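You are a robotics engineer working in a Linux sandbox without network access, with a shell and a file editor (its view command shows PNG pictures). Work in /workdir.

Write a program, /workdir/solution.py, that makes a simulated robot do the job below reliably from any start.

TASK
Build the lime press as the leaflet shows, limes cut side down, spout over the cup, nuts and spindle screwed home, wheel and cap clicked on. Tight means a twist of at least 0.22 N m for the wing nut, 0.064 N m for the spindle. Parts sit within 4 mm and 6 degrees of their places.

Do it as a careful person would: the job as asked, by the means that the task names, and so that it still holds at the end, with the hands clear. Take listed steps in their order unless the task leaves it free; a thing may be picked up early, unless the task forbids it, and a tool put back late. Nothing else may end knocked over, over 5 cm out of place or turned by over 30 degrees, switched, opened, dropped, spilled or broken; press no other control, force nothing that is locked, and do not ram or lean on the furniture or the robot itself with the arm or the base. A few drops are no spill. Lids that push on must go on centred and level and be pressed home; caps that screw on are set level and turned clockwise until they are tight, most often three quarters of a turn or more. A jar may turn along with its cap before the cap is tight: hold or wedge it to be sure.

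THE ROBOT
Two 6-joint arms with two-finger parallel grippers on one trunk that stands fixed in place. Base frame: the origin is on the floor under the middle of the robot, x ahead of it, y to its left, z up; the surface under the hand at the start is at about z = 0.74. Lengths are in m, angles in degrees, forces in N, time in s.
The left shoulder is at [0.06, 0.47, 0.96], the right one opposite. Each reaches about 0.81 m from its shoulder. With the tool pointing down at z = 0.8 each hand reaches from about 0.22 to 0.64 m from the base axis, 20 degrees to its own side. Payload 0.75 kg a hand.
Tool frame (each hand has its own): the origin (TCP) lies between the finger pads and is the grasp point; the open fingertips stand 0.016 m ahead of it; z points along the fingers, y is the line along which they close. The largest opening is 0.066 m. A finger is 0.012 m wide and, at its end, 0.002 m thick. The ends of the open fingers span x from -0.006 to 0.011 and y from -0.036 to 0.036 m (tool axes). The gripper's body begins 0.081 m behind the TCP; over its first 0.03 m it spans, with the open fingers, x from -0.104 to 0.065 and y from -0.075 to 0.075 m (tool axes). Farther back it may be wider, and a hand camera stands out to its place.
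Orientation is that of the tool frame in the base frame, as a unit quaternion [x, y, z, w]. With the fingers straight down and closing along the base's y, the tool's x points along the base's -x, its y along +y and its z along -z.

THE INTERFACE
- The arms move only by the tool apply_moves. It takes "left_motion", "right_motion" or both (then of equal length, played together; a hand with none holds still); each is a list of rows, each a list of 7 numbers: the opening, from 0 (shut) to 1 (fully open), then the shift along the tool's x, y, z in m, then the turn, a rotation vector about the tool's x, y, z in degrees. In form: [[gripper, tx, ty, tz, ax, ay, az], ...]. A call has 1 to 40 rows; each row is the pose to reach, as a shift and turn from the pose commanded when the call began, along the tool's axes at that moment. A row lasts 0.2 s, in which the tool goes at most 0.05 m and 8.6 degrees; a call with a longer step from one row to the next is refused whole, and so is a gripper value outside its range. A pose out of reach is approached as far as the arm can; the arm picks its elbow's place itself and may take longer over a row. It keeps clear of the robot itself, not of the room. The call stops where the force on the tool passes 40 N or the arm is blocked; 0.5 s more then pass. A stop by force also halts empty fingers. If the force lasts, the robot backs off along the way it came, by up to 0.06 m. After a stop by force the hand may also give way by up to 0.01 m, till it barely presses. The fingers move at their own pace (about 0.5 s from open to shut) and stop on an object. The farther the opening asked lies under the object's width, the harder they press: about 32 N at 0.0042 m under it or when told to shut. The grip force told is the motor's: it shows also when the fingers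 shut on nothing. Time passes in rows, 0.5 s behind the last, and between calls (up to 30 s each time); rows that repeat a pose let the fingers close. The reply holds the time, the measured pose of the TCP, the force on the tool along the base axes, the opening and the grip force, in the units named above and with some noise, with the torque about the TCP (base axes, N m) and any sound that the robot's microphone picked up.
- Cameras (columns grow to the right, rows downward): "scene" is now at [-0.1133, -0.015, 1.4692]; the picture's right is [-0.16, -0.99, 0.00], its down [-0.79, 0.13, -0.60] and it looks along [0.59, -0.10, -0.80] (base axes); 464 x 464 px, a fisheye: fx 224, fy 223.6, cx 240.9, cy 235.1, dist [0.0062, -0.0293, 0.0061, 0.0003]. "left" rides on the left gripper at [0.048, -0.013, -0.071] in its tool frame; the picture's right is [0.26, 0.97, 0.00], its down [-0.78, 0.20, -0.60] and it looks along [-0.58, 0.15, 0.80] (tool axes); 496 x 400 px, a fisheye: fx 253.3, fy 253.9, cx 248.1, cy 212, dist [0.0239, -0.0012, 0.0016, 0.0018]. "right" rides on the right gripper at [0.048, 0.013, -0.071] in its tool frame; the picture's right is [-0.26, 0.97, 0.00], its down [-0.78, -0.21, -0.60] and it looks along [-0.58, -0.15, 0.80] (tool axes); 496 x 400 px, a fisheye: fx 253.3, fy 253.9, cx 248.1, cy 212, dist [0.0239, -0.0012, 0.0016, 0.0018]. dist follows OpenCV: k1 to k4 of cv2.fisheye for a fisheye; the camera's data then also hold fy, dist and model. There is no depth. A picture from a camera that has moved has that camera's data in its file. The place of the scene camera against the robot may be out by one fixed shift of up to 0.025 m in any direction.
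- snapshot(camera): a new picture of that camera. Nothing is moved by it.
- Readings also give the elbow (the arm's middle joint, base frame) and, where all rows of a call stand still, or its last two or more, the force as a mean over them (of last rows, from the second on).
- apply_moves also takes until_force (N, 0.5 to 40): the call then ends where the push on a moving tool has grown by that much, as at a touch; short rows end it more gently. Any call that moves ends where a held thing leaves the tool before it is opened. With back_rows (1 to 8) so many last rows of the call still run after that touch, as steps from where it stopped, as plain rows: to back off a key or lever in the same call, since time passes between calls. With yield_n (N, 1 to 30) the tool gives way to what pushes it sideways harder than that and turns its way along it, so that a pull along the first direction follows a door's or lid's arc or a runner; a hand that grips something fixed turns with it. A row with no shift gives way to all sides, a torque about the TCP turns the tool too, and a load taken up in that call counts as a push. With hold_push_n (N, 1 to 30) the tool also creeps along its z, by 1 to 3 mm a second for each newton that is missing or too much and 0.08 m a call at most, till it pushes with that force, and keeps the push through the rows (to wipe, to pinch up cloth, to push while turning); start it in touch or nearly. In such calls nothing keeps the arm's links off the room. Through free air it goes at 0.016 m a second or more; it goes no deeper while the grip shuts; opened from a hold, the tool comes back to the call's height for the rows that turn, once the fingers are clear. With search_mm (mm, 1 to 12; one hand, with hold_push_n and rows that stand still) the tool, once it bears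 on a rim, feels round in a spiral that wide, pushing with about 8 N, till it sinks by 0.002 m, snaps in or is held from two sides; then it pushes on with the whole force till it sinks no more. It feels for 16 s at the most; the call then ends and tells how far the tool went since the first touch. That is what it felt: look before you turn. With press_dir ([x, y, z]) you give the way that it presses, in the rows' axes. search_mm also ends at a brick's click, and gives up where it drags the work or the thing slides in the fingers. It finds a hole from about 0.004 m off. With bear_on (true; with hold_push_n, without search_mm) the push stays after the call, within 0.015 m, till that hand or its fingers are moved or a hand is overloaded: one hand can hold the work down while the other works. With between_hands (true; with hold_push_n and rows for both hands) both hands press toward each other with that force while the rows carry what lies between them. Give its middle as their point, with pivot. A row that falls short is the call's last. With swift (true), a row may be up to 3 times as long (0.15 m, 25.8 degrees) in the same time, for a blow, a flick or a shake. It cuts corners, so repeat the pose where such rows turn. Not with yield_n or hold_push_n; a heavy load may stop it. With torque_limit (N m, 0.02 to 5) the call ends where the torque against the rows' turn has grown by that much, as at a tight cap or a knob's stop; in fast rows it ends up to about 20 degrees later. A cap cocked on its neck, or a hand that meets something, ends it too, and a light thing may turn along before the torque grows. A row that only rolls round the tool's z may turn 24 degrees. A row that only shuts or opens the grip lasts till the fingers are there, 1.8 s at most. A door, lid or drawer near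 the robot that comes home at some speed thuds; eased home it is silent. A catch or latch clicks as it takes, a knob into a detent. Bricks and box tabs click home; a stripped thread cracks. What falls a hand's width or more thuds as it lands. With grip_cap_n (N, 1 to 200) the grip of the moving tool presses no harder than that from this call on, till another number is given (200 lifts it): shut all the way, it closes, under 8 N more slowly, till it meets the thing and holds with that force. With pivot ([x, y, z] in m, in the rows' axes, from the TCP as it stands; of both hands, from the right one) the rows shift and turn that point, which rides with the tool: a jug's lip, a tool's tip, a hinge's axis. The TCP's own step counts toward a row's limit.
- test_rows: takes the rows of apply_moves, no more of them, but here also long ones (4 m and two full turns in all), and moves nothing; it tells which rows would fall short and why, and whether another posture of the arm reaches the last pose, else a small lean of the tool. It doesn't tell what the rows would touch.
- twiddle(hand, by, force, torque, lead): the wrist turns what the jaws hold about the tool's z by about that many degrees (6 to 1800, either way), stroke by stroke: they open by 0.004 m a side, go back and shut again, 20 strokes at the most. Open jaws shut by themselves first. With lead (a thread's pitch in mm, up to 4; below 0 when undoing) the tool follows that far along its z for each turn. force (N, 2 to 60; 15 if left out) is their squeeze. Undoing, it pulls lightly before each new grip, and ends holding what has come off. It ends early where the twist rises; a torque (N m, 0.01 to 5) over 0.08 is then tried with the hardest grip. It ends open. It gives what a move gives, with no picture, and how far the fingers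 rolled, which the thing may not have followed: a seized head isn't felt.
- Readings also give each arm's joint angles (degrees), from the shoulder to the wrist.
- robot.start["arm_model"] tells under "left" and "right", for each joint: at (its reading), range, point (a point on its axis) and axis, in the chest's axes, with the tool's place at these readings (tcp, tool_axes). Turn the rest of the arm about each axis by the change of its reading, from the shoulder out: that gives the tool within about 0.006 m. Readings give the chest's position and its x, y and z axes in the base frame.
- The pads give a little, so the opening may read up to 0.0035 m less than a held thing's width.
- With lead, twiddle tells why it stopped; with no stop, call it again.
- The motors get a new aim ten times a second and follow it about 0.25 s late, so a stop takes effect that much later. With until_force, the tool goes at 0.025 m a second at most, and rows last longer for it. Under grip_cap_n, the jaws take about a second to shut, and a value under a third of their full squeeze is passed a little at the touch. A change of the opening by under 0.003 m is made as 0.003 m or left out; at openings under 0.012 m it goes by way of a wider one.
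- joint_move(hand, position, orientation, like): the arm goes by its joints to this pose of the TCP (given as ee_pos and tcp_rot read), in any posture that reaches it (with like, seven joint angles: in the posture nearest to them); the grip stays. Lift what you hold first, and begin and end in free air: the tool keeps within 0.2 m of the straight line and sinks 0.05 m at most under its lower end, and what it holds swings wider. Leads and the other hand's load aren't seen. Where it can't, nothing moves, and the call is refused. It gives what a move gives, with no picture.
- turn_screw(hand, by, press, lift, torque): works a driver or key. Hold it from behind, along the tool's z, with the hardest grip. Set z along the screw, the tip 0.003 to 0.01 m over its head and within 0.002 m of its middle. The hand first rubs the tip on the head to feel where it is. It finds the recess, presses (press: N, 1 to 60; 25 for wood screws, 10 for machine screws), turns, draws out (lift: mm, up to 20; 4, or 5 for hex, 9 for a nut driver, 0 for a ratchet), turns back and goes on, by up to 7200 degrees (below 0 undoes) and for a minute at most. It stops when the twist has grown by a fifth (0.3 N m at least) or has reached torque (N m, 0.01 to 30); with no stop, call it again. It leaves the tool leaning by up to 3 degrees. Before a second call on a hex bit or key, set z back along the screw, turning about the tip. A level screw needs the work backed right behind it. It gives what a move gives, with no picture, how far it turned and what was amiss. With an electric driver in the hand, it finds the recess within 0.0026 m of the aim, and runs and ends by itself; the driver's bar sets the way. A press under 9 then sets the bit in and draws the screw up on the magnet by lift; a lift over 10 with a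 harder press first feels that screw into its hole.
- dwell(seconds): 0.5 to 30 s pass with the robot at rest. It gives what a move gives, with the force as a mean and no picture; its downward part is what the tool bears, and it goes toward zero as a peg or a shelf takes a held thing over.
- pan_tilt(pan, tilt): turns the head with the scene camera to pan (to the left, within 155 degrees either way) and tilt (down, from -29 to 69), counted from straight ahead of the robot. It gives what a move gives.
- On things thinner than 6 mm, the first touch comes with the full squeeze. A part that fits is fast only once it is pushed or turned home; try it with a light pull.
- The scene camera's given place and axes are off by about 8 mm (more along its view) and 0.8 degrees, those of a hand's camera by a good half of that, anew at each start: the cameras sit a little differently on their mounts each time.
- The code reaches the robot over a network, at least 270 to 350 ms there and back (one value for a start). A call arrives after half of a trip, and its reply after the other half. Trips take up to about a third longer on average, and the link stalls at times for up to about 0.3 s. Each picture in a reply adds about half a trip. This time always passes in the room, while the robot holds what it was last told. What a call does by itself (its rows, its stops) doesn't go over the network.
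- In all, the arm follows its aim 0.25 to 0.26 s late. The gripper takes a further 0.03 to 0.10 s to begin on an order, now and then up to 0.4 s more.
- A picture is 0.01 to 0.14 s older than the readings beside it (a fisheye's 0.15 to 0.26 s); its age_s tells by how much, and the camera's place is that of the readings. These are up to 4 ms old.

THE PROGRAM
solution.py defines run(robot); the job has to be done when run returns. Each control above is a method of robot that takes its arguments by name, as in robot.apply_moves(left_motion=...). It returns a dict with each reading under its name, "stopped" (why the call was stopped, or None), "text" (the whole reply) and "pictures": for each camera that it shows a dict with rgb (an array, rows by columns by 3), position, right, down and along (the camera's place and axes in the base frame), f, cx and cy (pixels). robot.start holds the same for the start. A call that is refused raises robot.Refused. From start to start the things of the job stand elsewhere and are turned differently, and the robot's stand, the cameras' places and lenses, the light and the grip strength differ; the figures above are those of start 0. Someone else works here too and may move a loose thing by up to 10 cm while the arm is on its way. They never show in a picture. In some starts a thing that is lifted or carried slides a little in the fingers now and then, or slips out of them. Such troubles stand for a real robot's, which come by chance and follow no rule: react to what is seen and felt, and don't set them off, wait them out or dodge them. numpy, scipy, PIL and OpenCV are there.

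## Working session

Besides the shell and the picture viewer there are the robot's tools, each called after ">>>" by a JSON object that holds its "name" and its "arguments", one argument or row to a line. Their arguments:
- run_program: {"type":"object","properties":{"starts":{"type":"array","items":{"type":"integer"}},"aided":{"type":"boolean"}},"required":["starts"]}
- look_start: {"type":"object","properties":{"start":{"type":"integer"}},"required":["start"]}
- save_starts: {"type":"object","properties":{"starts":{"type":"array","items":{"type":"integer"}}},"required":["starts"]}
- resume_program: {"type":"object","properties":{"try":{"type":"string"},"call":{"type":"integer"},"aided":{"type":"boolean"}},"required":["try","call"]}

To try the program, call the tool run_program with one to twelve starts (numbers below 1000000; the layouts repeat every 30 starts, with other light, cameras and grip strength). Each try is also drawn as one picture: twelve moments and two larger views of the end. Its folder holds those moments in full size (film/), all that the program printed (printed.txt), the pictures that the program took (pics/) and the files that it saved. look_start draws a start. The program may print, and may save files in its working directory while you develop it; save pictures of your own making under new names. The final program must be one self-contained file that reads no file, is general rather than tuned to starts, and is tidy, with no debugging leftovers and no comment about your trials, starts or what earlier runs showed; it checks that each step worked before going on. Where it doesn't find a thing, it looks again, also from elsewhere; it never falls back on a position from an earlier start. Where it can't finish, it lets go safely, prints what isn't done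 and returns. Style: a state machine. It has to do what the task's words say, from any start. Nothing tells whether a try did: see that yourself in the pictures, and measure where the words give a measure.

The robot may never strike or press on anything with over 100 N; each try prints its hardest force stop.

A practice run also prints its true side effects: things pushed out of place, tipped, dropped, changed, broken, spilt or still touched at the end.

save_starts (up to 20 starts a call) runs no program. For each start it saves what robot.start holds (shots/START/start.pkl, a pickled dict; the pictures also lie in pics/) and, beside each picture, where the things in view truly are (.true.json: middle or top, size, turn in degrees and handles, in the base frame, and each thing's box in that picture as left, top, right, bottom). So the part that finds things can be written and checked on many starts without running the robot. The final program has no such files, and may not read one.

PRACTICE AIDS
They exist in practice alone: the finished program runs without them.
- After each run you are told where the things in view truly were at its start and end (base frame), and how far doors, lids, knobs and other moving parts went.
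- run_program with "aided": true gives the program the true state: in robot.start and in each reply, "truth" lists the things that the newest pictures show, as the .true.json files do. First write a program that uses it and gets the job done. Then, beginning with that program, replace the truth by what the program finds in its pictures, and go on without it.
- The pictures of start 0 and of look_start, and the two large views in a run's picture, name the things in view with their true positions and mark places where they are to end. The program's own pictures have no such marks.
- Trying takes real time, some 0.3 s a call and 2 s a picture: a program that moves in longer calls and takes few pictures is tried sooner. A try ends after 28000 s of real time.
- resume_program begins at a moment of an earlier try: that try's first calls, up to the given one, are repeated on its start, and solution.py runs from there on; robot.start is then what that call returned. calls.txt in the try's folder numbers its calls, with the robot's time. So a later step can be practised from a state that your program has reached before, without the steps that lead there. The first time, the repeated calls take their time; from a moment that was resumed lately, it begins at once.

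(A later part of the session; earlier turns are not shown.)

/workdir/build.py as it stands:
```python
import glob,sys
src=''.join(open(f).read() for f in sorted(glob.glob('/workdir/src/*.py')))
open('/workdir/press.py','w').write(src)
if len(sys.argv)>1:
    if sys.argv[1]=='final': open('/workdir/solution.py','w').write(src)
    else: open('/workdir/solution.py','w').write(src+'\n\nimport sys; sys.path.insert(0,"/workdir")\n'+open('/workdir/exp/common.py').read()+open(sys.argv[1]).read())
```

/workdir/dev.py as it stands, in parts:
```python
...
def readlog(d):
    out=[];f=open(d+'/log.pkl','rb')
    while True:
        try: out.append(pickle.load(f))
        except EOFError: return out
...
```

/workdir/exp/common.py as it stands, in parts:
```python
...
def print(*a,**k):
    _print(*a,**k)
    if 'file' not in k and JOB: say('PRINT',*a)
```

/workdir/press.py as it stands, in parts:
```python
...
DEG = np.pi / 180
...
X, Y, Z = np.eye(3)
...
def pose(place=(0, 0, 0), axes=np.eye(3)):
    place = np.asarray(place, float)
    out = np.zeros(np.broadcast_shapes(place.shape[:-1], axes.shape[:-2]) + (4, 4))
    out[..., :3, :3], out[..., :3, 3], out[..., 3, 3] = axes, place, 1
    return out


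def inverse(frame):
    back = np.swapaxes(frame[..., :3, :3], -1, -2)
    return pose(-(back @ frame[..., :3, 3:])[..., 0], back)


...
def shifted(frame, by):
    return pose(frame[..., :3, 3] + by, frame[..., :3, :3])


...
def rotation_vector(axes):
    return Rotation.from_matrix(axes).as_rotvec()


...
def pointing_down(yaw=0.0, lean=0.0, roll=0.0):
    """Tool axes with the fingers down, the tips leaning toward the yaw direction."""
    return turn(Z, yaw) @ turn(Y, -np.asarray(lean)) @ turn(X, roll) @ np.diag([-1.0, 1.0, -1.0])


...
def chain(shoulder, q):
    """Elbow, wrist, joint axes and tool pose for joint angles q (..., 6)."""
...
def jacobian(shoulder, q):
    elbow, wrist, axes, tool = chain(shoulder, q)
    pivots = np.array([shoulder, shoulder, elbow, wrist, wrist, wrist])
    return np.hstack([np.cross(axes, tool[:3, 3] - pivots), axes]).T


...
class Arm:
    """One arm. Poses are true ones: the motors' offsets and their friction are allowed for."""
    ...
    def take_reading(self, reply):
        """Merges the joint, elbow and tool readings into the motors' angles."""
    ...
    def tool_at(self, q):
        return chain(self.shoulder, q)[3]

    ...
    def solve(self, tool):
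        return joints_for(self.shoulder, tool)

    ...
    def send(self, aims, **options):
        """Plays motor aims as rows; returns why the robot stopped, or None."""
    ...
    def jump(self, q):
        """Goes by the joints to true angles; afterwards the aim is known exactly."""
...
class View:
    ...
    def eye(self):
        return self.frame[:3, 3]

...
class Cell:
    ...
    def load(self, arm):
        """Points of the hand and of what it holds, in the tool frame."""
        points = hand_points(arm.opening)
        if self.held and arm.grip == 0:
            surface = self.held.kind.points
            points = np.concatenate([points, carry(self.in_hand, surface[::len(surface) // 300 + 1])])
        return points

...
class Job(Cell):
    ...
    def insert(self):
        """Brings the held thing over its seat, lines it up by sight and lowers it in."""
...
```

```bash
cd /workdir && cat > tmp/fr.py <<'E'
import sys;sys.path.insert(0,'/workdir')
import pickle,numpy as np,press as P,dev
np.set_printoptions(precision=2,suppress=True,linewidth=220)
o=pickle.load(open('runs/016_start0/fric.pkl','rb'));L={r['clock']:r for n,name,kw,r in dev.readlog('runs/016_start0')}
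sh=np.array([.06,.47,.9601]);X=[];Y=[]
for tag,t,aim,m,F in o:
    r=L[t];tau=P.jacobian(sh,m).T@np.r_[F,r['left_moment']]
    e=(P.chain(sh,m)[3]-P.chain(sh,aim)[3])[:3,3]*1e3
    if tag[1]==0: X.append(np.degrees(m-aim));Y.append(tau)
    if tag[1]==0 and t<140: print(f'{tag[0]:8}',np.degrees(m-aim),'tau',tau,'e',e)
print(L[o[20][1]]['text'])
E
python3 tmp/fr.py
```

```text
arrive   [-0.22  0.35  0.17 -0.1  -0.23 -0.08] tau [-0.16 -0.65  0.04 -0.18  0.21 -0.03] e [-1.1  -1.83 -3.74]
creep    [-0.21  0.44  0.13 -0.1  -0.16 -0.02] tau [-0.05 -0.82  0.01 -0.1   0.29 -0.05] e [-1.14 -1.75 -4.35]
creep    [-0.19  0.46  0.14 -0.1  -0.13 -0.01] tau [-0.1  -0.34  0.41 -0.11  0.37 -0.01] e [-1.18 -1.56 -4.56]
creep    [-0.2   0.49  0.14 -0.06 -0.08 -0.02] tau [ 0.09 -0.28  0.34 -0.06  0.29 -0.06] e [-1.3  -1.43 -4.79]
creep    [-0.19  0.54  0.15 -0.08 -0.07 -0.02] tau [-0.12 -0.38  0.08 -0.19  0.16 -0.03] e [-1.37 -1.35 -5.32]
creep    [-0.12  0.57  0.25 -0.09 -0.05  0.01] tau [-0.37 -0.54 -0.02 -0.26  0.21 -0.03] e [-1.44 -0.63 -6.02]
creep    [-0.11  0.65  0.29 -0.08 -0.06 -0.04] tau [-0.06  0.03  0.43 -0.09  0.29 -0.  ] e [-1.45 -0.39 -6.96]
arrive3  [-0.15  0.11  0.36 -0.29 -0.26  0.12] tau [-0.32 -1.22 -1.24 -0.2  -0.45 -0.03] e [-1.79 -1.52 -2.8 ]
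back     [-0.07  0.31  0.48 -0.24  0.05  0.19] tau [-0.01 -0.23  0.71 -0.11  0.54 -0.02] e [-2.53  0.06 -5.09]
back     [-0.01  0.53  0.56 -0.16  0.1   0.31] tau [-0.04  0.68  1.57 -0.02  0.92  0.02] e [-2.49  1.   -7.33]
back     [ 0.04  0.75  0.65 -0.01 -0.1   0.36] tau [ 0.34 -0.41  0.11  0.09  0.45  0.03] e [-1.62  1.51 -9.61]
back     [0.11 0.93 0.59 0.05 0.17 0.42] tau [ 0.21  1.19  2.78 -0.03  1.49 -0.01] e [ -1.7    2.5  -10.84]
back     [0.18 1.14 0.62 0.   0.25 0.06] tau [-0.35  0.8   1.85 -0.07  1.08  0.06] e [ -1.68   3.05 -12.78]
back     [ 0.05  1.32  0.66  0.06  0.21 -0.07] tau [-0.1   1.13  0.91 -0.    0.2   0.02] e [ -2.19   2.28 -14.6 ]
back     [ 0.12  1.51  0.69  0.09  0.28 -0.01] tau [0.03 1.42 1.58 0.04 0.54 0.03] e [ -2.01   2.98 -16.36]
back     [ 0.16  1.69  0.57  0.04  0.12 -0.01] tau [-0.04  0.76 -0.9   0.09 -0.95  0.  ] e [ -0.96   2.47 -17.22]
back     [0.1  1.87 0.63 0.09 0.17 0.  ] tau [-0.26  1.65  1.47  0.03  0.23  0.05] e [ -1.38   2.37 -19.03]
back     [0.17 1.98 0.6  0.05 0.23 0.12] tau [-0.04  2.44  1.57  0.1   0.05  0.01] e [ -1.11   2.75 -19.92]
back     [0.25 2.14 0.56 0.01 0.32 0.15] tau [ 0.5   1.68  0.92  0.3  -0.1   0.  ] e [ -0.83   3.17 -21.09]
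back     [0.19 2.01 0.51 0.04 0.05 0.04] tau [ 0.02  0.85 -1.2   0.06 -1.22  0.04] e [ -0.07   2.15 -19.71]
back     [ 0.1   2.17  0.38  0.1   0.23 -0.06] tau [ 0.18  2.27  1.5   0.08 -0.06  0.  ] e [ -0.33   1.68 -20.35]
back     [0.16 2.05 0.39 0.03 0.27 0.  ] tau [-0.27  0.96 -0.96 -0.02 -1.16  0.02] e [ -0.28   1.97 -19.52]
back     [0.22 1.86 0.47 0.05 0.25 0.11] tau [ 0.05  0.72 -1.42  0.12 -1.41  0.06] e [ -0.18   2.54 -18.38]
back     [0.18 1.86 0.54 0.05 0.1  0.03] tau [ 0.18  0.6  -1.4   0.15 -1.29  0.03] e [ -0.05   2.1  -18.71]
arrive   [0.2  2.14 0.62 0.29 0.32 0.18] tau [ 0.12  1.98  1.02  0.12 -0.21 -0.01] e [ -1.62   4.38 -20.92]
creep    [0.22 2.07 0.48 0.18 0.35 0.19] tau [ 0.15  1.81  1.15  0.14 -0.01  0.01] e [ -1.3    3.87 -19.62]
creep    [0.21 2.05 0.43 0.17 0.36 0.19] tau [-0.19  1.09 -0.42  0.06 -0.82  0.06] e [ -1.23   3.7  -19.18]
creep    [0.24 2.03 0.36 0.15 0.36 0.2 ] tau [ 0.27  1.3  -0.3   0.2  -0.82  0.01] e [ -0.88   3.62 -18.71]
creep    [0.19 1.9  0.39 0.17 0.34 0.18] tau [ 0.29  0.81 -0.5   0.2  -0.71 -0.01] e [ -1.1    3.37 -17.78]
creep    [0.19 1.86 0.26 0.09 0.3  0.19] tau [-0.11  0.51 -0.63  0.01 -0.72 -0.  ] e [ -0.64   2.78 -16.76]
creep    [0.18 1.64 0.27 0.07 0.3  0.18] tau [ 0.22  0.24 -0.71  0.16 -0.68  0.05] e [ -0.78   2.6  -14.98]
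arrive3  [-0.11  2.24  0.47  0.22  0.37 -0.11] tau [ 0.12  2.14  0.98  0.15 -0.27  0.04] e [ -2.83   1.76 -20.93]
back     [-0.19  1.99  0.34  0.02  0.1  -0.18] tau [-0.02  1.91  1.25  0.02 -0.08 -0.  ] e [ -2.4   -0.18 -18.21]
back     [-0.26  1.76  0.25 -0.04  0.06 -0.24] tau [-0.54  0.68 -1.16 -0.24 -1.15  0.01] e [ -2.4   -1.1  -15.83]
back     [-0.32  1.55  0.11  0.01  0.25 -0.31] tau [-0.19  1.64  2.12 -0.17  0.8  -0.02] e [ -2.67  -1.34 -13.38]
back     [-0.22  1.35  0.04 -0.04 -0.03 -0.25] tau [-0.29 -0.81 -2.62 -0.24 -1.54 -0.04] e [ -1.26  -1.51 -11.42]
back     [-0.15  1.16  0.21 -0.1  -0.05 -0.08] tau [ 0.   -0.62 -2.28 -0.01 -1.36  0.01] e [ -1.66  -0.83 -10.7 ]
back     [-0.12  0.94  0.3  -0.14 -0.07  0.02] tau [-0.36  0.14 -0.73 -0.14 -0.63 -0.  ] e [-1.85 -0.54 -9.26]
back     [-0.19  0.76  0.22  0.08 -0.17 -0.02] tau [ 0.47 -1.17 -1.85  0.12 -0.85  0.  ] e [-1.15 -0.77 -7.4 ]
back     [-0.14  0.52  0.23 -0.1  -0.27  0.09] tau [-0.02 -1.27 -1.62  0.06 -0.59  0.01] e [-0.94 -1.13 -5.44]
back     [-0.2   0.31  0.17 -0.13 -0.28  0.03] tau [-0.2  -1.48 -1.3  -0.15 -0.23  0.01] e [-1.06 -1.79 -3.48]
back     [-0.2   0.43  0.07 -0.1  -0.04  0.05] tau [-0.23 -0.75 -0.28 -0.1   0.15 -0.01] e [-1.33 -1.5  -3.9 ]
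back     [-0.22  0.47  0.06 -0.21  0.16  0.02] tau [-0.21  0.15  1.23 -0.08  0.75  0.01] e [-2.22 -1.56 -4.1 ]
back     [-0.29  0.42 -0.07 -0.23  0.12  0.06] tau [ 0.2  -0.74 -0.11 -0.01  0.38  0.01] e [-1.95 -2.52 -3.1 ]
back     [-0.04  0.56 -0.11 -0.22  0.17  0.01] tau [ 0.06 -0.61  0.31 -0.07  0.51 -0.03] e [-0.83 -0.72 -4.01]
back     [-0.1   0.41 -0.09 -0.24  0.03 -0.05] tau [ 0.   -1.84 -1.62 -0.05 -0.2  -0.02] e [-0.78 -1.43 -2.87]
back     [-0.16  0.47 -0.03 -0.28 -0.08 -0.04] tau [-0.06 -1.5  -0.28  0.01  0.42  0.01] e [-1.09 -2.05 -3.69]
back     [-0.26  0.49 -0.08 -0.09  0.07 -0.09] tau [ 0.23 -1.06 -0.37 -0.01  0.13 -0.  ] e [-1.39 -1.96 -3.6 ]
pre      [ 0.01  1.69  1.16 -0.42 -0.19 -0.5 ] tau [ 0.06  2.4   1.45 -0.06 -0.18 -0.01] e [ -4.4    1.34 -19.98]
d1       [-0.29  0.9   0.42 -0.02 -0.1  -0.4 ] tau [-0.42 -0.25 -0.14 -0.14 -0.03  0.02] e [-2.53 -1.24 -9.7 ]
pre      [-0.19  0.45 -0.48  0.22  0.3   0.01] tau [ 0.01 -1.57 -1.42  0.07 -0.21 -0.02] e [ 0.38 -1.27 -1.3 ]
d1       [-0.02  2.02 -0.25  0.1   0.14  0.2 ] tau [-0.36 -0.18 -2.34 -0.06 -1.69 -0.  ] e [  0.67  -0.24 -15.52]
pre      [-0.14  2.01  0.85  0.28  0.15  0.02] tau [ 0.1   1.43  0.41  0.13 -0.26  0.02] e [ -3.59   2.28 -21.04]
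d1       [-0.3   0.89  0.56  0.12  0.23 -0.19] tau [ 0.16  0.19 -0.29  0.15 -0.2   0.02] e [ -3.74   0.08 -10.29]
pre      [-0.03  2.13 -0.46  0.19  0.53 -0.29] tau [ 0.13  0.01 -3.08  0.15 -2.34 -0.01] e [  0.4    0.22 -15.33]
d1       [ 0.03  1.39 -0.05  0.07  0.42  0.19] tau [ 0.03  0.78  1.24 -0.06  0.65 -0.01] e [ -0.66   1.07 -11.29]
pre      [-0.05  2.08  0.88 -0.16  0.14  0.11] tau [-0.12  1.61  0.28 -0.12 -0.42  0.02] e [ -4.1    1.67 -21.68]
d1       [-0.08  1.14  0.58  0.03 -0.11  0.02] tau [ 0.15  0.81  1.37 -0.02  0.55  0.  ] e [ -2.01   0.71 -12.45]
pre      [0.21 0.16 0.06 0.3  0.05 0.3 ] tau [-0.29 -1.52 -1.37  0.03 -0.32  0.04] e [ 1.25  2.53 -1.63]
d1       [-0.04  1.17  0.64  0.08  0.1  -0.02] tau [-0.21  0.92  1.47 -0.01  0.66  0.02] e [ -2.55   1.64 -12.98]
pre      [-0.28  0.63 -0.44 -0.13  0.28 -0.33] tau [ 0.24 -0.29  0.54  0.03  0.43 -0.  ] e [-0.81 -2.89 -2.95]
d2       [-0.22  0.94  0.77  0.1  -0.21 -0.22] tau [ 0.01  1.08  2.19 -0.07  1.13  0.01] e [ -2.91   0.26 -11.84]
pre      [-0.42  0.82 -0.48  0.2   0.22 -0.3 ] tau [ 0.01 -1.24 -1.19  0.1  -0.18  0.03] e [-0.5  -3.08 -4.32]
d2       [-0.01  1.13  0.5   0.02  0.03  0.11] tau [-0.05  0.35  0.32 -0.11 -0.08 -0.02] e [ -1.75   1.26 -11.96]
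clock: 42.9
left_ee_pos: [0.4508, 0.1897, 0.978]
left_tcp_rot: [0.339, 0.94, -0.013, 0.025]
left_contact_force: [-0.2, 0.6, -5.2]
left_moment: [-0.13, -0.18, 0.0]
left_opening: 0.066
left_grip_force: 0.0
left_joint angles: [35.4, 23.0, 0.0, 73.7, 0.7, 80.1, -4.5]
left_elbow: [0.1998, 0.37, 1.2131]
right_ee_pos: [0.3478, -0.2313, 1.049]
right_tcp_rot: [0.0, 1.0, -0.002, -0.006]
right_contact_force: [-0.4, -0.5, 0.3]
right_moment: [0.01, 0.02, -0.04]
right_opening: 0.066
right_grip_force: 0.0
right_joint angles: [39.6, 3.2, 0.0, 88.2, 0.3, 89.3, 39.5]
right_elbow: [0.1189, -0.4208, 1.2563]
left joints allow a turn about the tool's z of: [170.0, -180.0]
chest position: [0.0, 0.0001, 0.9601]
chest axes: [[1.0, 0.0, 0.0], [0.0, 1.0, 0.0], [0.0, 0.0, 1.0]]
head pan, tilt: [-9.2, 53.4]
```

```bash
cd /workdir && cat > exp/fric2.py <<'E'
def run(robot):
    robot=dev.Log(robot);a=Arm(robot,'left');out=[]
    def rec(tag):
        T=a.tool_at(a.aim);e=inverse(T)@a.tool
        print(f'{tag:8}',np.round((a.motor-a.aim)/DEG,2).tolist(),e[:3,3]*1e3,np.round(rotation_vector(e[:3,:3])/DEG,2).tolist(),a.force)
    def play(tools,tag,**kw):
        a.send([a.solve(T) for T in tools],**kw);rec(tag)
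    T=pose((.45,.2,.96),pointing_down(-30*DEG));a.jump(a.solve(shifted(T,.03*Z)));T=shifted(a.tool_at(a.aim),-.03*Z)
    play([T],'arrive')
    for k in range(8): play([T]*2,'still2')
    for k in range(4): play([T]*12,'still12')
    for k in range(8): T=shifted(T,-1e-5*Z);play([T]*2,'tiny')
    for k in range(12): T=shifted(T,-1e-3*Z);play([T]*2,'z-1')
    for k in range(12): T=shifted(T,-1e-3*Z);play([T]*1,'z-1/1')
    for k in range(8):
        play([shifted(T,.03*Z)]*3,'up');play([shifted(T,.002*i*Z) for i in range(14,-1,-1)]+[T]*2,'down')
    for k in range(20): T=T@pose(.5e-3*X);play([T]*2,'x+.5')
E
python3 build.py exp/fric2.py
```

```text
(no output)
```

>>> {"name": "run_program", "arguments": {
  "starts": [0]
}}

```text
start 0: the program ran to its end; ended at 131 s after 82 calls; force stops 0; side effects: none; picture: runs/017_start0/film.png
truly, at the start (base frame, m): screw press base middle [0.397, 0.083, 0.837], turned -88.0 degrees; juice cup middle [0.22, -0.076, 0.76], turned 32.0 degrees; pip strainer middle [0.262, 0.252, 0.751], turned -103.0 degrees; juice pan middle [0.433, 0.302, 0.754], turned -85.0 degrees; slotted press ring middle [0.464, 0.468, 0.765], turned 86.0 degrees; brass sieve middle [0.311, 0.543, 0.752], turned -69.0 degrees; lime half middle [0.226, 0.108, 0.753], turned 24.0 degrees; lime half middle [0.223, -0.21, 0.761], turned 65.0 degrees; lime half middle [0.446, -0.39, 0.753], turned 23.0 degrees; press plate middle [0.237, 0.391, 0.759], turned -97.0 degrees; crossbar middle [0.365, -0.211, 0.75], turned -90.0 degrees; brass sleeve middle [0.54, 0.011, 0.765], turned 100.0 degrees; washer middle [0.447, -0.22, 0.757], turned -90.0 degrees; brass sleeve middle [0.316, -0.175, 0.765], turned 30.0 degrees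; washer middle [0.447, -0.26, 0.757], turned -90.0 degrees; wing nut middle [0.369, -0.455, 0.748], turned -150.0 degrees
truly, at the end (base frame, m): screw press base middle [0.397, 0.083, 0.837], turned -88.0 degrees; juice cup middle [0.22, -0.076, 0.76], turned 32.0 degrees; pip strainer middle [0.262, 0.252, 0.751], turned -103.0 degrees; juice pan middle [0.433, 0.302, 0.754], turned -85.0 degrees; slotted press ring middle [0.464, 0.468, 0.765], turned 86.0 degrees; brass sieve middle [0.311, 0.543, 0.752], turned -69.0 degrees; lime half middle [0.226, 0.108, 0.753], turned 24.0 degrees; lime half middle [0.223, -0.21, 0.761], turned 65.0 degrees; lime half middle [0.446, -0.39, 0.753], turned 23.0 degrees; press plate middle [0.237, 0.391, 0.759], turned -97.0 degrees; crossbar middle [0.365, -0.211, 0.75], turned -90.0 degrees; brass sleeve middle [0.54, 0.011, 0.765], turned 100.0 degrees; washer middle [0.447, -0.22, 0.757], turned -90.0 degrees; brass sleeve middle [0.316, -0.175, 0.765], turned 30.0 degrees; washer middle [0.447, -0.26, 0.757], turned -90.0 degrees; wing nut middle [0.369, -0.455, 0.748], turned -150.0 degrees
0.07, 0.7, -0.17, 0.04, 0.38, -0.19] [ 0.9 -0.4  5. ] [-0.11, 0.91, -0.1] [ 3.1 -2.5  2.3]
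up       [-0.03, 1.72, 0.42, 0.02, 0.16, -0.21] [ 2.5  0.1 16.4] [-0.21, 2.29, -0.18] [-2.3  1.4 -5.2]
down     [-0.04, 0.67, -0.36, 0.03, 0.48, -0.11] [ 0.3 -0.2  3.7] [-0.09, 0.78, -0.06] [ 1.9 -2.5  3.3]
up       [0.08, 1.53, 0.92, 0.0, 0.14, -0.0] [ 4.6  1.  17.3] [-0.22, 2.59, -0.08] [ 0.5  0.2 -4. ]
down     [0.04, 0.45, -0.17, 0.02, 0.42, -0.02] [0.9 0.4 2.9] [-0.08, 0.7, -0.05] [ 1.3 -1.6  3.7]
x+.5     [0.03, 0.58, -0.3, 0.04, 0.46, -0.02] [0.4 0.4 3.3] [-0.1, 0.73, -0.04] [ 0.8 -0.2  3.3]
x+.5     [0.04, 0.71, -0.47, 0.02, 0.54, -0.01] [-0.1  0.4  3.5] [-0.09, 0.77, -0.05] [ 1.8 -1.3  2.5]
x+.5     [0.06, 0.8, -0.29, 0.0, 0.53, 0.0] [0.8 0.6 5.1] [-0.09, 1.03, -0.06] [ 3.3 -2.4  3. ]
x+.5     [0.06, 0.89, -0.39, -0.0, 0.55, 0.0] [0.4 0.6 5.4] [-0.09, 1.05, -0.06] [ 3.9 -1.8  2. ]
x+.5     [0.06, 1.02, -0.55, -0.0, 0.51, 0.01] [-0.4  0.5  5.6] [-0.08, 0.98, -0.06] [ 4.3 -2.1  2.6]
x+.5     [0.07, 1.11, -0.13, 0.01, 0.26, 0.01] [0.8 0.7 8.5] [-0.11, 1.24, -0.06] [ 6.8 -3.6  2.6]
x+.5     [0.07, 1.22, -0.27, 0.01, 0.31, 0.02] [0.4 0.6 8.7] [-0.11, 1.26, -0.05] [ 5.2 -3.7  1.9]
x+.5     [0.08, 1.3, -0.37, 0.01, 0.35, 0.02] [0.1 0.7 8.8] [-0.11, 1.27, -0.06] [ 4.4 -2.9  1.9]
x+.5     [0.07, 1.38, -0.47, 0.02, 0.4, 0.02] [-0.2  0.6  8.9] [-0.12, 1.3, -0.05] [ 6.1 -4.6  2.4]
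x+.5     [0.08, 1.44, -0.53, 0.02, 0.39, 0.03] [-0.5  0.7  9.2] [-0.13, 1.3, -0.05] [ 5.5 -3.9  1.5]
x+.5     [0.09, 1.55, -0.36, -0.01, 0.32, 0.04] [ 0.1  0.7 10.8] [-0.11, 1.5, -0.05] [ 6.8 -5.1  1.4]
x+.5     [0.09, 1.62, -0.25, 0.04, 0.33, 0.03] [ 0.7  0.9 11.9] [-0.18, 1.68, -0.04] [ 8.1 -5.3  0.7]
x+.5     [0.08, 1.71, 0.02, 0.01, 0.17, 0.04] [ 1.6  0.8 14. ] [-0.17, 1.9, -0.04] [ 9.  -6.6  1.3]
x+.5     [0.08, 1.77, -0.0, 0.01, 0.2, 0.04] [ 1.6  0.9 14.4] [-0.18, 1.95, -0.04] [ 8.8 -5.3  0.8]
x+.5     [0.1, 1.82, 0.07, 0.01, 0.17, 0.05] [ 1.9  1.  15.2] [-0.18, 2.05, -0.05] [10.7 -7.   0.2]
x+.5     [0.1, 1.82, 0.11, -0.02, 0.14, -0.0] [ 2.   1.  15.3] [-0.16, 2.07, -0.11] [10.6 -6.9 -0.2]
x+.5     [0.1, 1.89, -0.03, -0.02, 0.21, 0.0] [ 1.6  0.9 15.2] [-0.15, 2.06, -0.11] [ 9.4 -6.1  0.5]
x+.5     [0.1, 1.92, -0.06, -0.01, 0.23, 0.0] [ 1.5  0.9 15.2] [-0.17, 2.07, -0.1] [10.  -6.9  0.1]
x+.5     [0.11, 1.9, -0.17, 0.01, 0.23, 0.01] [ 1.   1.  14.5] [-0.17, 1.95, -0.1] [ 9.8 -6.6 -0.6]
x+.5     [0.08, 1.86, 0.03, -0.02, 0.17, -0.04] [ 1.8  0.7 15.2] [-0.15, 2.06, -0.13] [10.1 -6.7  0.2]
```

```bash
cd /workdir && cat runs/017*/printed.txt
```

```text
arrive   [-0.08, 0.3, 0.07, 0.13, 0.25, -0.35] [ 1.2 -0.1  2.8] [-0.18, 0.61, -0.25] [ 0.8 -1.1  3.2]
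still2   [-0.05, 0.33, 0.18, 0.12, 0.11, -0.34] [1.2 0.1 3.7] [-0.17, 0.61, -0.27] [ 1.1 -0.9  2.6]
still2   [-0.05, 0.36, 0.2, 0.11, 0.12, -0.34] [1.3 0.1 4. ] [-0.16, 0.67, -0.27] [0.7 0.1 3.3]
still2   [-0.07, 0.39, 0.23, 0.1, 0.12, -0.35] [ 1.5 -0.1  4.4] [-0.16, 0.73, -0.26] [ 0.7 -0.5  1.8]
still2   [-0.06, 0.4, 0.28, 0.09, 0.11, -0.34] [ 1.7 -0.1  4.7] [-0.15, 0.78, -0.27] [ 1.3 -0.9  2.6]
still2   [-0.06, 0.41, 0.31, 0.09, 0.1, -0.34] [ 1.7 -0.   5. ] [-0.16, 0.81, -0.27] [ 0.2 -0.1  2.4]
still2   [-0.07, 0.42, 0.33, 0.14, 0.1, -0.35] [1.8 0.  5.2] [-0.21, 0.84, -0.25] [0.3 0.4 2.6]
still2   [-0.08, 0.44, 0.37, 0.17, 0.07, -0.36] [1.9 0.1 5.5] [-0.24, 0.85, -0.25] [ 0.2 -0.6  2.1]
still2   [-0.08, 0.42, 0.43, 0.16, 0.05, -0.36] [2.1 0.1 5.7] [-0.24, 0.88, -0.25] [-0.4  0.   1.7]
still12  [-0.08, 0.46, 0.46, 0.17, 0.04, -0.36] [2.2 0.1 6.2] [-0.24, 0.94, -0.25] [-0.5  0.   1.9]
still12  [-0.05, 0.51, 0.46, 0.18, 0.03, -0.34] [2.1 0.4 6.6] [-0.26, 0.98, -0.26] [-1.6 -0.1  1.5]
still12  [-0.07, 0.52, 0.52, 0.21, -0.0, -0.35] [2.3 0.4 7. ] [-0.3, 1.02, -0.25] [-1.4  0.9  1.6]
still12  [-0.06, 0.55, 0.53, 0.2, 0.03, -0.35] [2.4 0.4 7.3] [-0.29, 1.09, -0.26] [-0.8  1.4  1.3]
tiny     [-0.06, 0.56, 0.53, 0.2, 0.02, -0.35] [2.4 0.4 7.4] [-0.29, 1.1, -0.26] [-0.6  0.4  0.5]
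tiny     [-0.07, 0.57, 0.54, 0.22, 0.02, -0.3] [2.4 0.4 7.4] [-0.31, 1.1, -0.19] [-0.6 -0.8  0.1]
tiny     [-0.07, 0.57, 0.54, 0.22, 0.02, -0.3] [2.5 0.4 7.5] [-0.31, 1.11, -0.19] [-1.1  0.2  0.3]
tiny     [-0.07, 0.58, 0.54, 0.22, 0.01, -0.3] [2.5 0.4 7.6] [-0.31, 1.11, -0.19] [-1.9  0.7  1.1]
tiny     [-0.06, 0.61, 0.52, 0.21, 0.03, -0.3] [2.4 0.4 7.7] [-0.3, 1.14, -0.2] [-0.8  0.8 -0.2]
tiny     [-0.06, 0.63, 0.52, 0.2, 0.0, -0.3] [2.3 0.4 7.9] [-0.3, 1.13, -0.2] [-0.2  0.4 -0.2]
tiny     [-0.06, 0.63, 0.52, 0.2, 0.01, -0.3] [2.3 0.4 7.9] [-0.3, 1.13, -0.2] [-1.3  1.1  0.2]
tiny     [-0.06, 0.64, 0.52, 0.2, 0.0, -0.3] [2.3 0.4 8. ] [-0.3, 1.14, -0.2] [-0.4  0.1 -0.2]
z-1      [-0.06, 0.6, 0.4, 0.2, 0.13, -0.3] [2.3 0.4 7. ] [-0.29, 1.11, -0.2] [-5.   3.6 -0.2]
z-1      [-0.06, 0.57, 0.24, 0.2, 0.29, -0.3] [2.1 0.3 6. ] [-0.29, 1.09, -0.2] [-6.2  4.  -0.6]
z-1      [-0.07, 0.58, 0.06, 0.22, 0.48, -0.3] [2.  0.3 5.2] [-0.31, 1.1, -0.19] [-2.8  2.7  0.1]
z-1      [-0.1, 0.56, 0.09, 0.24, 0.24, -0.31] [1.3 0.1 5.1] [-0.31, 0.86, -0.17] [ 4.1 -1.8  2.8]
z-1      [-0.1, 0.53, -0.02, 0.24, 0.41, -0.31] [1.4 0.1 4.3] [-0.31, 0.89, -0.17] [ 2.8 -1.7  3.6]
z-1      [-0.08, 0.48, 0.12, 0.22, 0.19, -0.31] [1.3 0.2 4.6] [-0.28, 0.77, -0.18] [ 3.5 -2.7  3.6]
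z-1      [-0.09, 0.47, 0.0, 0.22, 0.27, -0.31] [1.  0.1 3.9] [-0.27, 0.72, -0.18] [ 1.9 -2.3  2.8]
z-1      [-0.11, 0.54, -0.09, 0.19, 0.35, -0.31] [ 0.9 -0.1  4. ] [-0.25, 0.78, -0.17] [-2.7  1.5  2.4]
z-1      [-0.1, 0.52, -0.2, 0.2, 0.51, -0.31] [ 1.  -0.1  3.3] [-0.26, 0.81, -0.17] [-1.   0.8  2.3]
z-1      [-0.09, 0.49, -0.22, 0.22, 0.41, -0.31] [0.6 0.  3. ] [-0.27, 0.67, -0.18] [ 2.7 -0.6  3. ]
z-1      [-0.1, 0.48, -0.33, 0.23, 0.53, -0.32] [ 0.5 -0.   2.2] [-0.28, 0.65, -0.17] [2.1 0.1 3.6]
z-1      [-0.08, 0.44, -0.41, 0.24, 0.57, -0.31] [0.2 0.2 1.5] [-0.28, 0.57, -0.18] [ 2.3 -2.4  2.6]
z-1/1    [-0.08, 0.46, -0.35, 0.22, 0.53, -0.31] [0.4 0.1 2. ] [-0.27, 0.62, -0.18] [ 1.4 -1.8  3.1]
z-1/1    [-0.07, 0.47, -0.36, 0.23, 0.48, -0.3] [0.1 0.2 2.1] [-0.27, 0.57, -0.18] [ 1.2 -1.2  3.1]
z-1/1    [-0.09, 0.48, -0.26, 0.2, 0.48, -0.31] [0.6 0.  2.7] [-0.26, 0.68, -0.18] [ 1.9 -1.   3.8]
z-1/1    [-0.11, 0.43, -0.32, 0.17, 0.51, -0.31] [ 0.5 -0.3  2. ] [-0.22, 0.61, -0.17] [ 1.2 -0.9  2.6]
z-1/1    [-0.1, 0.51, -0.24, 0.21, 0.25, -0.31] [-0.1 -0.1  3. ] [-0.25, 0.5, -0.17] [ 2.  -1.7  3.7]
z-1/1    [-0.1, 0.46, -0.29, 0.15, 0.32, -0.21] [-0.1 -0.3  2.3] [-0.19, 0.47, -0.07] [ 1.6 -0.4  3.5]
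z-1/1    [-0.11, 0.42, -0.28, 0.15, 0.33, -0.21] [ 0.1 -0.4  2. ] [-0.18, 0.46, -0.07] [ 1.7 -1.2  3.5]
z-1/1    [-0.09, 0.42, -0.34, 0.15, 0.39, -0.2] [-0.  -0.2  1.7] [-0.19, 0.45, -0.08] [ 2.5 -1.4  3.1]
z-1/1    [-0.09, 0.43, -0.07, 0.11, 0.32, -0.2] [ 1.  -0.3  3.2] [-0.16, 0.67, -0.09] [ 2.5 -2.3  3.1]
z-1/1    [-0.07, 0.51, -0.12, 0.09, 0.4, -0.23] [ 1.1 -0.2  3.6] [-0.15, 0.78, -0.14] [-1.3  1.1  1.6]
z-1/1    [-0.06, 0.48, -0.21, 0.09, 0.49, -0.23] [ 1.  -0.1  2.9] [-0.15, 0.75, -0.15] [-1.2  0.6  3.1]
z-1/1    [-0.07, 0.53, -0.34, 0.1, 0.38, -0.23] [-0.  -0.3  2.7] [-0.14, 0.56, -0.14] [1.  0.3 3.4]
up       [-0.08, 1.57, 0.62, 0.1, -0.18, -0.24] [ 2.2 -0.1 16.2] [-0.27, 2.0, -0.14] [-2.9  2.4 -4.4]
down     [-0.08, 0.52, -0.1, 0.08, 0.37, -0.24] [ 1.1 -0.3  3.7] [-0.14, 0.77, -0.14] [ 3.  -1.7  3. ]
up       [-0.08, 1.53, 0.77, 0.08, -0.13, -0.23] [ 3.  -0.1 16.6] [-0.27, 2.16, -0.14] [-1.6  1.5 -5.1]
down     [-0.07, 0.63, -0.46, 0.09, 0.39, -0.13] [-0.5 -0.3  2.9] [-0.13, 0.55, -0.04] [ 2.5 -1.7  2.8]
up       [-0.07, 1.68, 0.61, 0.1, -0.11, -0.13] [ 2.4 -0.  17. ] [-0.28, 2.16, -0.04] [-2.3  0.9 -4.6]
down     [-0.07, 0.6, -0.29, 0.07, 0.45, -0.13] [ 0.5 -0.3  3.5] [-0.13, 0.75, -0.04] [ 2.4 -1.4  3.3]
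up       [-0.06, 1.36, 1.34, 0.06, -0.11, -0.12] [ 5.6  0.2 18. ] [-0.27, 2.58, -0.05] [ 0.6 -0.7 -4.2]
down     [-0.07, 0.37, -0.06, 0.08, 0.29, -0.13] [ 1.  -0.3  2.8] [-0.13, 0.6, -0.04] [ 0.3 -1.   3.2]
up       [-0.06, 1.44, 1.02, 0.06, -0.19, -0.12] [ 3.9  0.1 17.1] [-0.25, 2.26, -0.05] [-1.9  1.3 -4.2]
down     [-0.05, 0.7, -0.55, 0.07, 0.47, -0.12] [-0.6 -0.2  3. ] [-0.12, 0.61, -0.05] [ 1.9 -1.3  2.8]
up       [-0.05, 1.72, -0.33, 0.07, 0.49, -0.12] [ 0.4 -0.2 12.6] [-0.23, 1.88, -0.05] [-3.9  3.2 -3.9]
down     [-0.07, 0.7, -0.17, 0.04, 0.38, -0.19] [ 0.9 -0.4  5. ] [-0.11, 0.91, -0.1] [ 3.1 -2.5  2.3]
up       [-0.03, 1.72, 0.42, 0.02, 0.16, -0.21] [ 2.5  0.1 16.4] [-0.21, 2.29, -0.18] [-2.3  1.4 -5.2]
down     [-0.04, 0.67, -0.36, 0.03, 0.48, -0.11] [ 0.3 -0.2  3.7] [-0.09, 0.78, -0.06] [ 1.9 -2.5  3.3]
up       [0.08, 1.53, 0.92, 0.0, 0.14, -0.0] [ 4.6  1.  17.3] [-0.22, 2.59, -0.08] [ 0.5  0.2 -4. ]
down     [0.04, 0.45, -0.17, 0.02, 0.42, -0.02] [0.9 0.4 2.9] [-0.08, 0.7, -0.05] [ 1.3 -1.6  3.7]
x+.5     [0.03, 0.58, -0.3, 0.04, 0.46, -0.02] [0.4 0.4 3.3] [-0.1, 0.73, -0.04] [ 0.8 -0.2  3.3]
x+.5     [0.04, 0.71, -0.47, 0.02, 0.54, -0.01] [-0.1  0.4  3.5] [-0.09, 0.77, -0.05] [ 1.8 -1.3  2.5]
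x+.5     [0.06, 0.8, -0.29, 0.0, 0.53, 0.0] [0.8 0.6 5.1] [-0.09, 1.03, -0.06] [ 3.3 -2.4  3. ]
x+.5     [0.06, 0.89, -0.39, -0.0, 0.55, 0.0] [0.4 0.6 5.4] [-0.09, 1.05, -0.06] [ 3.9 -1.8  2. ]
x+.5     [0.06, 1.02, -0.55, -0.0, 0.51, 0.01] [-0.4  0.5  5.6] [-0.08, 0.98, -0.06] [ 4.3 -2.1  2.6]
x+.5     [0.07, 1.11, -0.13, 0.01, 0.26, 0.01] [0.8 0.7 8.5] [-0.11, 1.24, -0.06] [ 6.8 -3.6  2.6]
x+.5     [0.07, 1.22, -0.27, 0.01, 0.31, 0.02] [0.4 0.6 8.7] [-0.11, 1.26, -0.05] [ 5.2 -3.7  1.9]
x+.5     [0.08, 1.3, -0.37, 0.01, 0.35, 0.02] [0.1 0.7 8.8] [-0.11, 1.27, -0.06] [ 4.4 -2.9  1.9]
x+.5     [0.07, 1.38, -0.47, 0.02, 0.4, 0.02] [-0.2  0.6  8.9] [-0.12, 1.3, -0.05] [ 6.1 -4.6  2.4]
x+.5     [0.08, 1.44, -0.53, 0.02, 0.39, 0.03] [-0.5  0.7  9.2] [-0.13, 1.3, -0.05] [ 5.5 -3.9  1.5]
x+.5     [0.09, 1.55, -0.36, -0.01, 0.32, 0.04] [ 0.1  0.7 10.8] [-0.11, 1.5, -0.05] [ 6.8 -5.1  1.4]
x+.5     [0.09, 1.62, -0.25, 0.04, 0.33, 0.03] [ 0.7  0.9 11.9] [-0.18, 1.68, -0.04] [ 8.1 -5.3  0.7]
x+.5     [0.08, 1.71, 0.02, 0.01, 0.17, 0.04] [ 1.6  0.8 14. ] [-0.17, 1.9, -0.04] [ 9.  -6.6  1.3]
x+.5     [0.08, 1.77, -0.0, 0.01, 0.2, 0.04] [ 1.6  0.9 14.4] [-0.18, 1.95, -0.04] [ 8.8 -5.3  0.8]
x+.5     [0.1, 1.82, 0.07, 0.01, 0.17, 0.05] [ 1.9  1.  15.2] [-0.18, 2.05, -0.05] [10.7 -7.   0.2]
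x+.5     [0.1, 1.82, 0.11, -0.02, 0.14, -0.0] [ 2.   1.  15.3] [-0.16, 2.07, -0.11] [10.6 -6.9 -0.2]
x+.5     [0.1, 1.89, -0.03, -0.02, 0.21, 0.0] [ 1.6  0.9 15.2] [-0.15, 2.06, -0.11] [ 9.4 -6.1  0.5]
x+.5     [0.1, 1.92, -0.06, -0.01, 0.23, 0.0] [ 1.5  0.9 15.2] [-0.17, 2.07, -0.1] [10.  -6.9  0.1]
x+.5     [0.11, 1.9, -0.17, 0.01, 0.23, 0.01] [ 1.   1.  14.5] [-0.17, 1.95, -0.1] [ 9.8 -6.6 -0.6]
x+.5     [0.08, 1.86, 0.03, -0.02, 0.17, -0.04] [ 1.8  0.7 15.2] [-0.15, 2.06, -0.13] [10.1 -6.7  0.2]
```

```bash
cd /workdir && cat > exp/fric3.py <<'E'
def run(robot):
    robot=dev.Log(robot);a=Arm(robot,'left');f=open('out.txt','w')
    T=pose((.45,.2,.97),pointing_down(-30*DEG));a.jump(a.solve(T));a.take_reading(robot.dwell(seconds=20));q0=a.motor.copy();a0=a.aim.copy()
    print(np.round((q0-a0)/DEG,2).tolist(),file=f)
    for j,step,n in ((1,.15,14),(2,.06,22),(4,.06,22),(0,.04,16),(3,.06,12)):
        for s in (1,-1):
            rec=[]
            for k in range(n):
                a.send([a.aim+np.eye(6)[j]*s*step*DEG]);rec.append(np.r_[(a.aim-a0)[j],a.motor-q0]/DEG)
            rec=np.array(rec);print('joint',j+1,'aim ',' '.join(f'{x:5.2f}' for x in rec[:,0]),file=f)
            for i in range(6):
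                if i==j or np.ptp(rec[:,i+1])>.08: print(f'         q{i+1} ',' '.join(f'{x:5.2f}' for x in rec[:,i+1]),file=f)
E
python3 build.py exp/fric3.py
```

```text
(no output)
```

>>> {"name": "run_program", "arguments": {
  "starts": [0]
}}

```text
start 0: the program ran to its end; ended at 196 s after 174 calls; force stops 0; side effects: none; picture: runs/018_start0/film.png
truly, at the start (base frame, m): screw press base middle [0.397, 0.083, 0.837], turned -88.0 degrees; juice cup middle [0.22, -0.076, 0.76], turned 32.0 degrees; pip strainer middle [0.262, 0.252, 0.751], turned -103.0 degrees; juice pan middle [0.433, 0.302, 0.754], turned -85.0 degrees; slotted press ring middle [0.464, 0.468, 0.765], turned 86.0 degrees; brass sieve middle [0.311, 0.543, 0.752], turned -69.0 degrees; lime half middle [0.226, 0.108, 0.753], turned 24.0 degrees; lime half middle [0.223, -0.21, 0.761], turned 65.0 degrees; lime half middle [0.446, -0.39, 0.753], turned 23.0 degrees; press plate middle [0.237, 0.391, 0.759], turned -97.0 degrees; crossbar middle [0.365, -0.211, 0.75], turned -90.0 degrees; brass sleeve middle [0.54, 0.011, 0.765], turned 100.0 degrees; washer middle [0.447, -0.22, 0.757], turned -90.0 degrees; brass sleeve middle [0.316, -0.175, 0.765], turned 30.0 degrees; washer middle [0.447, -0.26, 0.757], turned -90.0 degrees; wing nut middle [0.369, -0.455, 0.748], turned -150.0 degrees
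truly, at the end (base frame, m): screw press base middle [0.397, 0.083, 0.837], turned -88.0 degrees; juice cup middle [0.22, -0.076, 0.76], turned 32.0 degrees; pip strainer middle [0.262, 0.252, 0.751], turned -103.0 degrees; juice pan middle [0.433, 0.302, 0.754], turned -85.0 degrees; slotted press ring middle [0.464, 0.468, 0.765], turned 86.0 degrees; brass sieve middle [0.311, 0.543, 0.752], turned -69.0 degrees; lime half middle [0.226, 0.108, 0.753], turned 24.0 degrees; lime half middle [0.223, -0.21, 0.761], turned 65.0 degrees; lime half middle [0.446, -0.39, 0.753], turned 23.0 degrees; press plate middle [0.237, 0.391, 0.759], turned -97.0 degrees; crossbar middle [0.365, -0.211, 0.75], turned -90.0 degrees; brass sleeve middle [0.54, 0.011, 0.765], turned 100.0 degrees; washer middle [0.447, -0.22, 0.757], turned -90.0 degrees; brass sleeve middle [0.316, -0.175, 0.765], turned 30.0 degrees; washer middle [0.447, -0.26, 0.757], turned -90.0 degrees; wing nut middle [0.369, -0.455, 0.748], turned -150.0 degrees
```

```bash
cd /workdir && cat runs/018*/out.txt
```

```text
[0.08, 0.47, 0.52, -0.1, -0.09, 0.0]
joint 2 aim   0.15  0.30  0.45  0.60  0.75  0.90  1.05  1.20  1.35  1.50  1.65  1.80  1.95  2.10
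         q2   0.04  0.09  0.14  0.29  0.78  0.80  0.87  0.89  1.09  1.24  1.43  1.49  1.64  1.87
         q3   0.07  0.08  0.09  0.02  0.06  0.05  0.05  0.06  0.05  0.09  0.06  0.02 -0.02 -0.01
         q4   0.04  0.09  0.09  0.10  0.10  0.10  0.10  0.10 -0.03  0.02  0.09  0.11  0.09  0.03
         q5  -0.01  0.08  0.07 -0.23  0.07  0.05  0.09  0.08  0.05 -0.02  0.13  0.17  0.17  0.17
joint 2 aim   1.95  1.80  1.65  1.50  1.35  1.20  1.05  0.90  0.75  0.60  0.45  0.30  0.15  0.00
         q2   1.87  1.88  1.88  1.88  1.88  1.87  1.87  1.85  1.87  1.83  1.83  1.80  1.53  1.51
         q3  -0.01 -0.01 -0.01 -0.02 -0.02 -0.02 -0.05 -0.06 -0.13 -0.25 -0.32 -0.34 -0.29 -0.29
         q4   0.03  0.04  0.02  0.09  0.09  0.09  0.11  0.10  0.10  0.09  0.09  0.10  0.12  0.13
         q5   0.16  0.16  0.19  0.16  0.16  0.16  0.37  0.24  0.26  0.43  0.47  0.50  0.19  0.19
         q6  -0.02 -0.02 -0.01 -0.02 -0.12 -0.12 -0.09 -0.09 -0.09 -0.09 -0.10 -0.09 -0.08 -0.09
joint 3 aim   0.06  0.12  0.18  0.24  0.30  0.36  0.42  0.48  0.54  0.60  0.66  0.72  0.78  0.84  0.90  0.96  1.02  1.08  1.14  1.20  1.26  1.32
         q2   1.50  1.46  1.41  1.40  1.38  1.27  1.26  1.21  1.18  1.19  1.18  1.12  1.00  0.96  0.97  0.96  0.94  0.91  0.90  0.89  0.89  0.87
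         q3  -0.32 -0.32 -0.28 -0.28 -0.27  0.05  0.06  0.11  0.15  0.18  0.37  0.45  0.92  0.96  0.97  0.94  0.91  0.91  0.94  0.95  1.40  1.42
         q4   0.14  0.13  0.13  0.13  0.18  0.20  0.13  0.05  0.05  0.06  0.05 -0.00 -0.01  0.00  0.09  0.10  0.08  0.09  0.09  0.08  0.08  0.03
         q5   0.25  0.28  0.25  0.26  0.28  0.08  0.10  0.09  0.08  0.08  0.12  0.07 -0.18 -0.22  0.06  0.18  0.16  0.20  0.17  0.17 -0.12 -0.13
         q6  -0.08 -0.09 -0.09 -0.09 -0.10 -0.10 -0.10 -0.13 -0.13 -0.09 -0.09 -0.12 -0.13 -0.14 -0.10 -0.14 -0.14 -0.20 -0.20 -0.21 -0.22 -0.21
joint 3 aim   1.26  1.20  1.14  1.08  1.02  0.96  0.90  0.84  0.78  0.72  0.66  0.60  0.54  0.48  0.42  0.36  0.30  0.24  0.18  0.12  0.06  0.00
         q2   0.82  0.81  0.77  0.75  0.71  0.69  0.66  0.66  0.67  0.66  0.65  0.65  0.62  0.62  0.59  0.57  0.56  0.56  0.56  0.50  0.47  0.48
         q3   1.46  1.47  1.49  1.49  1.50  1.41  1.40  1.36  1.27  1.23  1.22  1.19  1.14  1.08  0.88  0.85  0.83  0.80  0.74  0.79  0.79  0.69
         q4   0.03  0.04  0.02  0.02  0.02  0.00 -0.02 -0.02 -0.05 -0.01 -0.05 -0.05 -0.04 -0.04 -0.02 -0.01 -0.01 -0.00 -0.01  0.01  0.02 -0.03
         q5  -0.14 -0.12 -0.13 -0.05 -0.03  0.19  0.17  0.17  0.14  0.15  0.16  0.16  0.15  0.19  0.32  0.31  0.31  0.29  0.16  0.08  0.07  0.08
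         q6  -0.22 -0.22 -0.21 -0.21 -0.21 -0.21 -0.21 -0.21 -0.20 -0.10 -0.14 -0.14 -0.14 -0.14 -0.14 -0.14 -0.14 -0.15 -0.13 -0.14 -0.14 -0.14
joint 5 aim   0.06  0.12  0.18  0.24  0.30  0.36  0.42  0.48  0.54  0.60  0.66  0.72  0.78  0.84  0.90  0.96  1.02  1.08  1.14  1.20  1.26  1.32
         q2   0.46  0.48  0.45  0.41  0.39  0.39  0.36  0.35  0.33  0.32  0.31  0.30  0.28  0.27  0.30  0.25  0.23  0.22  0.20  0.20  0.20  0.21
         q3   0.66  0.58  0.64  0.66  0.68  0.69  0.74  0.74  0.75  0.75  0.75  0.75  0.78  0.75  0.69  0.70  0.71  0.69  0.66  0.64  0.65  0.60
         q5   0.08  0.14  0.06  0.07  0.07  0.08  0.07  0.07  0.08  0.08  0.10  0.11  0.81  0.81  0.83  0.77  0.76  0.77  0.78  0.78  1.07  1.10
joint 5 aim   1.26  1.20  1.14  1.08  1.02  0.96  0.90  0.84  0.78  0.72  0.66  0.60  0.54  0.48  0.42  0.36  0.30  0.24  0.18  0.12  0.06  0.00
         q2   0.21  0.20  0.19  0.17  0.17  0.16  0.16  0.15  0.16  0.15  0.16  0.16  0.14  0.16  0.15  0.12  0.11  0.11  0.09  0.10  0.10  0.11
         q3   0.61  0.60  0.62  0.61  0.59  0.58  0.58  0.57  0.51  0.50  0.49  0.48  0.46  0.41  0.45  0.51  0.54  0.56  0.56  0.55  0.53  0.49
         q4   0.00  0.00  0.00  0.00 -0.02 -0.06 -0.09 -0.08 -0.07 -0.07 -0.01 -0.01  0.00 -0.00 -0.02 -0.01 -0.02 -0.02 -0.01 -0.01 -0.01 -0.01
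         q5   1.11  1.11  1.12  1.11  1.06  1.06  0.95  0.95  0.95  0.96  0.95  0.94  0.93  0.95  0.27  0.18  0.18  0.19  0.17  0.16  0.16  0.19
         q6  -0.14 -0.14 -0.14 -0.15 -0.11 -0.10 -0.09 -0.09 -0.09 -0.09 -0.10 -0.10 -0.10 -0.10 -0.09 -0.10 -0.09 -0.09 -0.03 -0.03 -0.03 -0.03
joint 1 aim   0.04  0.08  0.12  0.16  0.20  0.24  0.28  0.32  0.36  0.40  0.44  0.48  0.52  0.56  0.60  0.64
         q1  -0.07 -0.07 -0.07 -0.08 -0.07 -0.08 -0.08  0.02  0.12  0.22  0.24  0.24  0.25  0.24  0.23  0.23
         q3   0.47  0.47  0.45  0.45  0.43  0.38  0.38  0.40  0.41  0.36  0.37  0.46  0.46  0.47  0.48  0.48
         q4  -0.01  0.00  0.01  0.00  0.00  0.00  0.00 -0.01 -0.01 -0.02 -0.02 -0.00 -0.00  0.05  0.09  0.09
         q5   0.18  0.16  0.16  0.15  0.15  0.18  0.19  0.18  0.16  0.08 -0.02 -0.23 -0.23 -0.23 -0.22 -0.22
         q6  -0.03 -0.03 -0.03 -0.03 -0.03 -0.03 -0.03  0.07  0.17  0.10  0.06  0.06  0.06  0.05  0.05  0.05
joint 1 aim   0.60  0.56  0.52  0.48  0.44  0.40  0.36  0.32  0.28  0.24  0.20  0.16  0.12  0.08  0.04  0.00
         q1   0.24  0.23  0.23  0.24  0.25  0.25  0.25  0.25  0.25  0.25  0.24  0.24  0.20  0.07  0.07  0.07
         q2   0.13  0.09  0.07  0.07  0.07  0.03  0.03  0.03  0.03  0.03  0.02  0.01  0.00  0.02  0.02  0.02
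         q3   0.49  0.58  0.55  0.56  0.56  0.62  0.63  0.63  0.65  0.65  0.66  0.65  0.63  0.59  0.57  0.55
         q5  -0.22 -0.26 -0.25 -0.25 -0.21 -0.25 -0.24 -0.24 -0.24 -0.24 -0.23 -0.01  0.06  0.08  0.08  0.08
         q6   0.05  0.05 -0.01 -0.05 -0.05 -0.05 -0.05 -0.11 -0.11 -0.11 -0.22 -0.05 -0.02 -0.02 -0.02 -0.02
joint 4 aim   0.06  0.12  0.18  0.24  0.30  0.36  0.42  0.48  0.54  0.60  0.66  0.72
         q1   0.06  0.03  0.03 -0.07 -0.08 -0.07 -0.07 -0.07 -0.07 -0.05 -0.05 -0.03
         q4   0.07  0.07  0.07  0.19  0.18  0.19  0.19  0.19  0.19  0.66  0.66  0.60
         q5   0.16  0.16  0.16 -0.10 -0.10 -0.10 -0.10 -0.10 -0.10 -0.11 -0.11 -0.11
         q6  -0.02 -0.04 -0.04 -0.14 -0.14 -0.14 -0.14 -0.14 -0.14  0.09  0.09  0.10
joint 4 aim   0.66  0.60  0.54  0.48  0.42  0.36  0.30  0.24  0.18  0.12  0.06  0.00
         q3   0.50  0.50  0.55  0.52  0.52  0.53  0.53  0.54  0.54  0.49  0.48  0.44
         q4   0.60  0.61  0.60  0.60  0.60  0.60  0.60  0.59  0.28  0.28  0.28  0.28
         q5  -0.11 -0.11 -0.13 -0.08 -0.08 -0.08 -0.08 -0.03 -0.01  0.02  0.01  0.07
```

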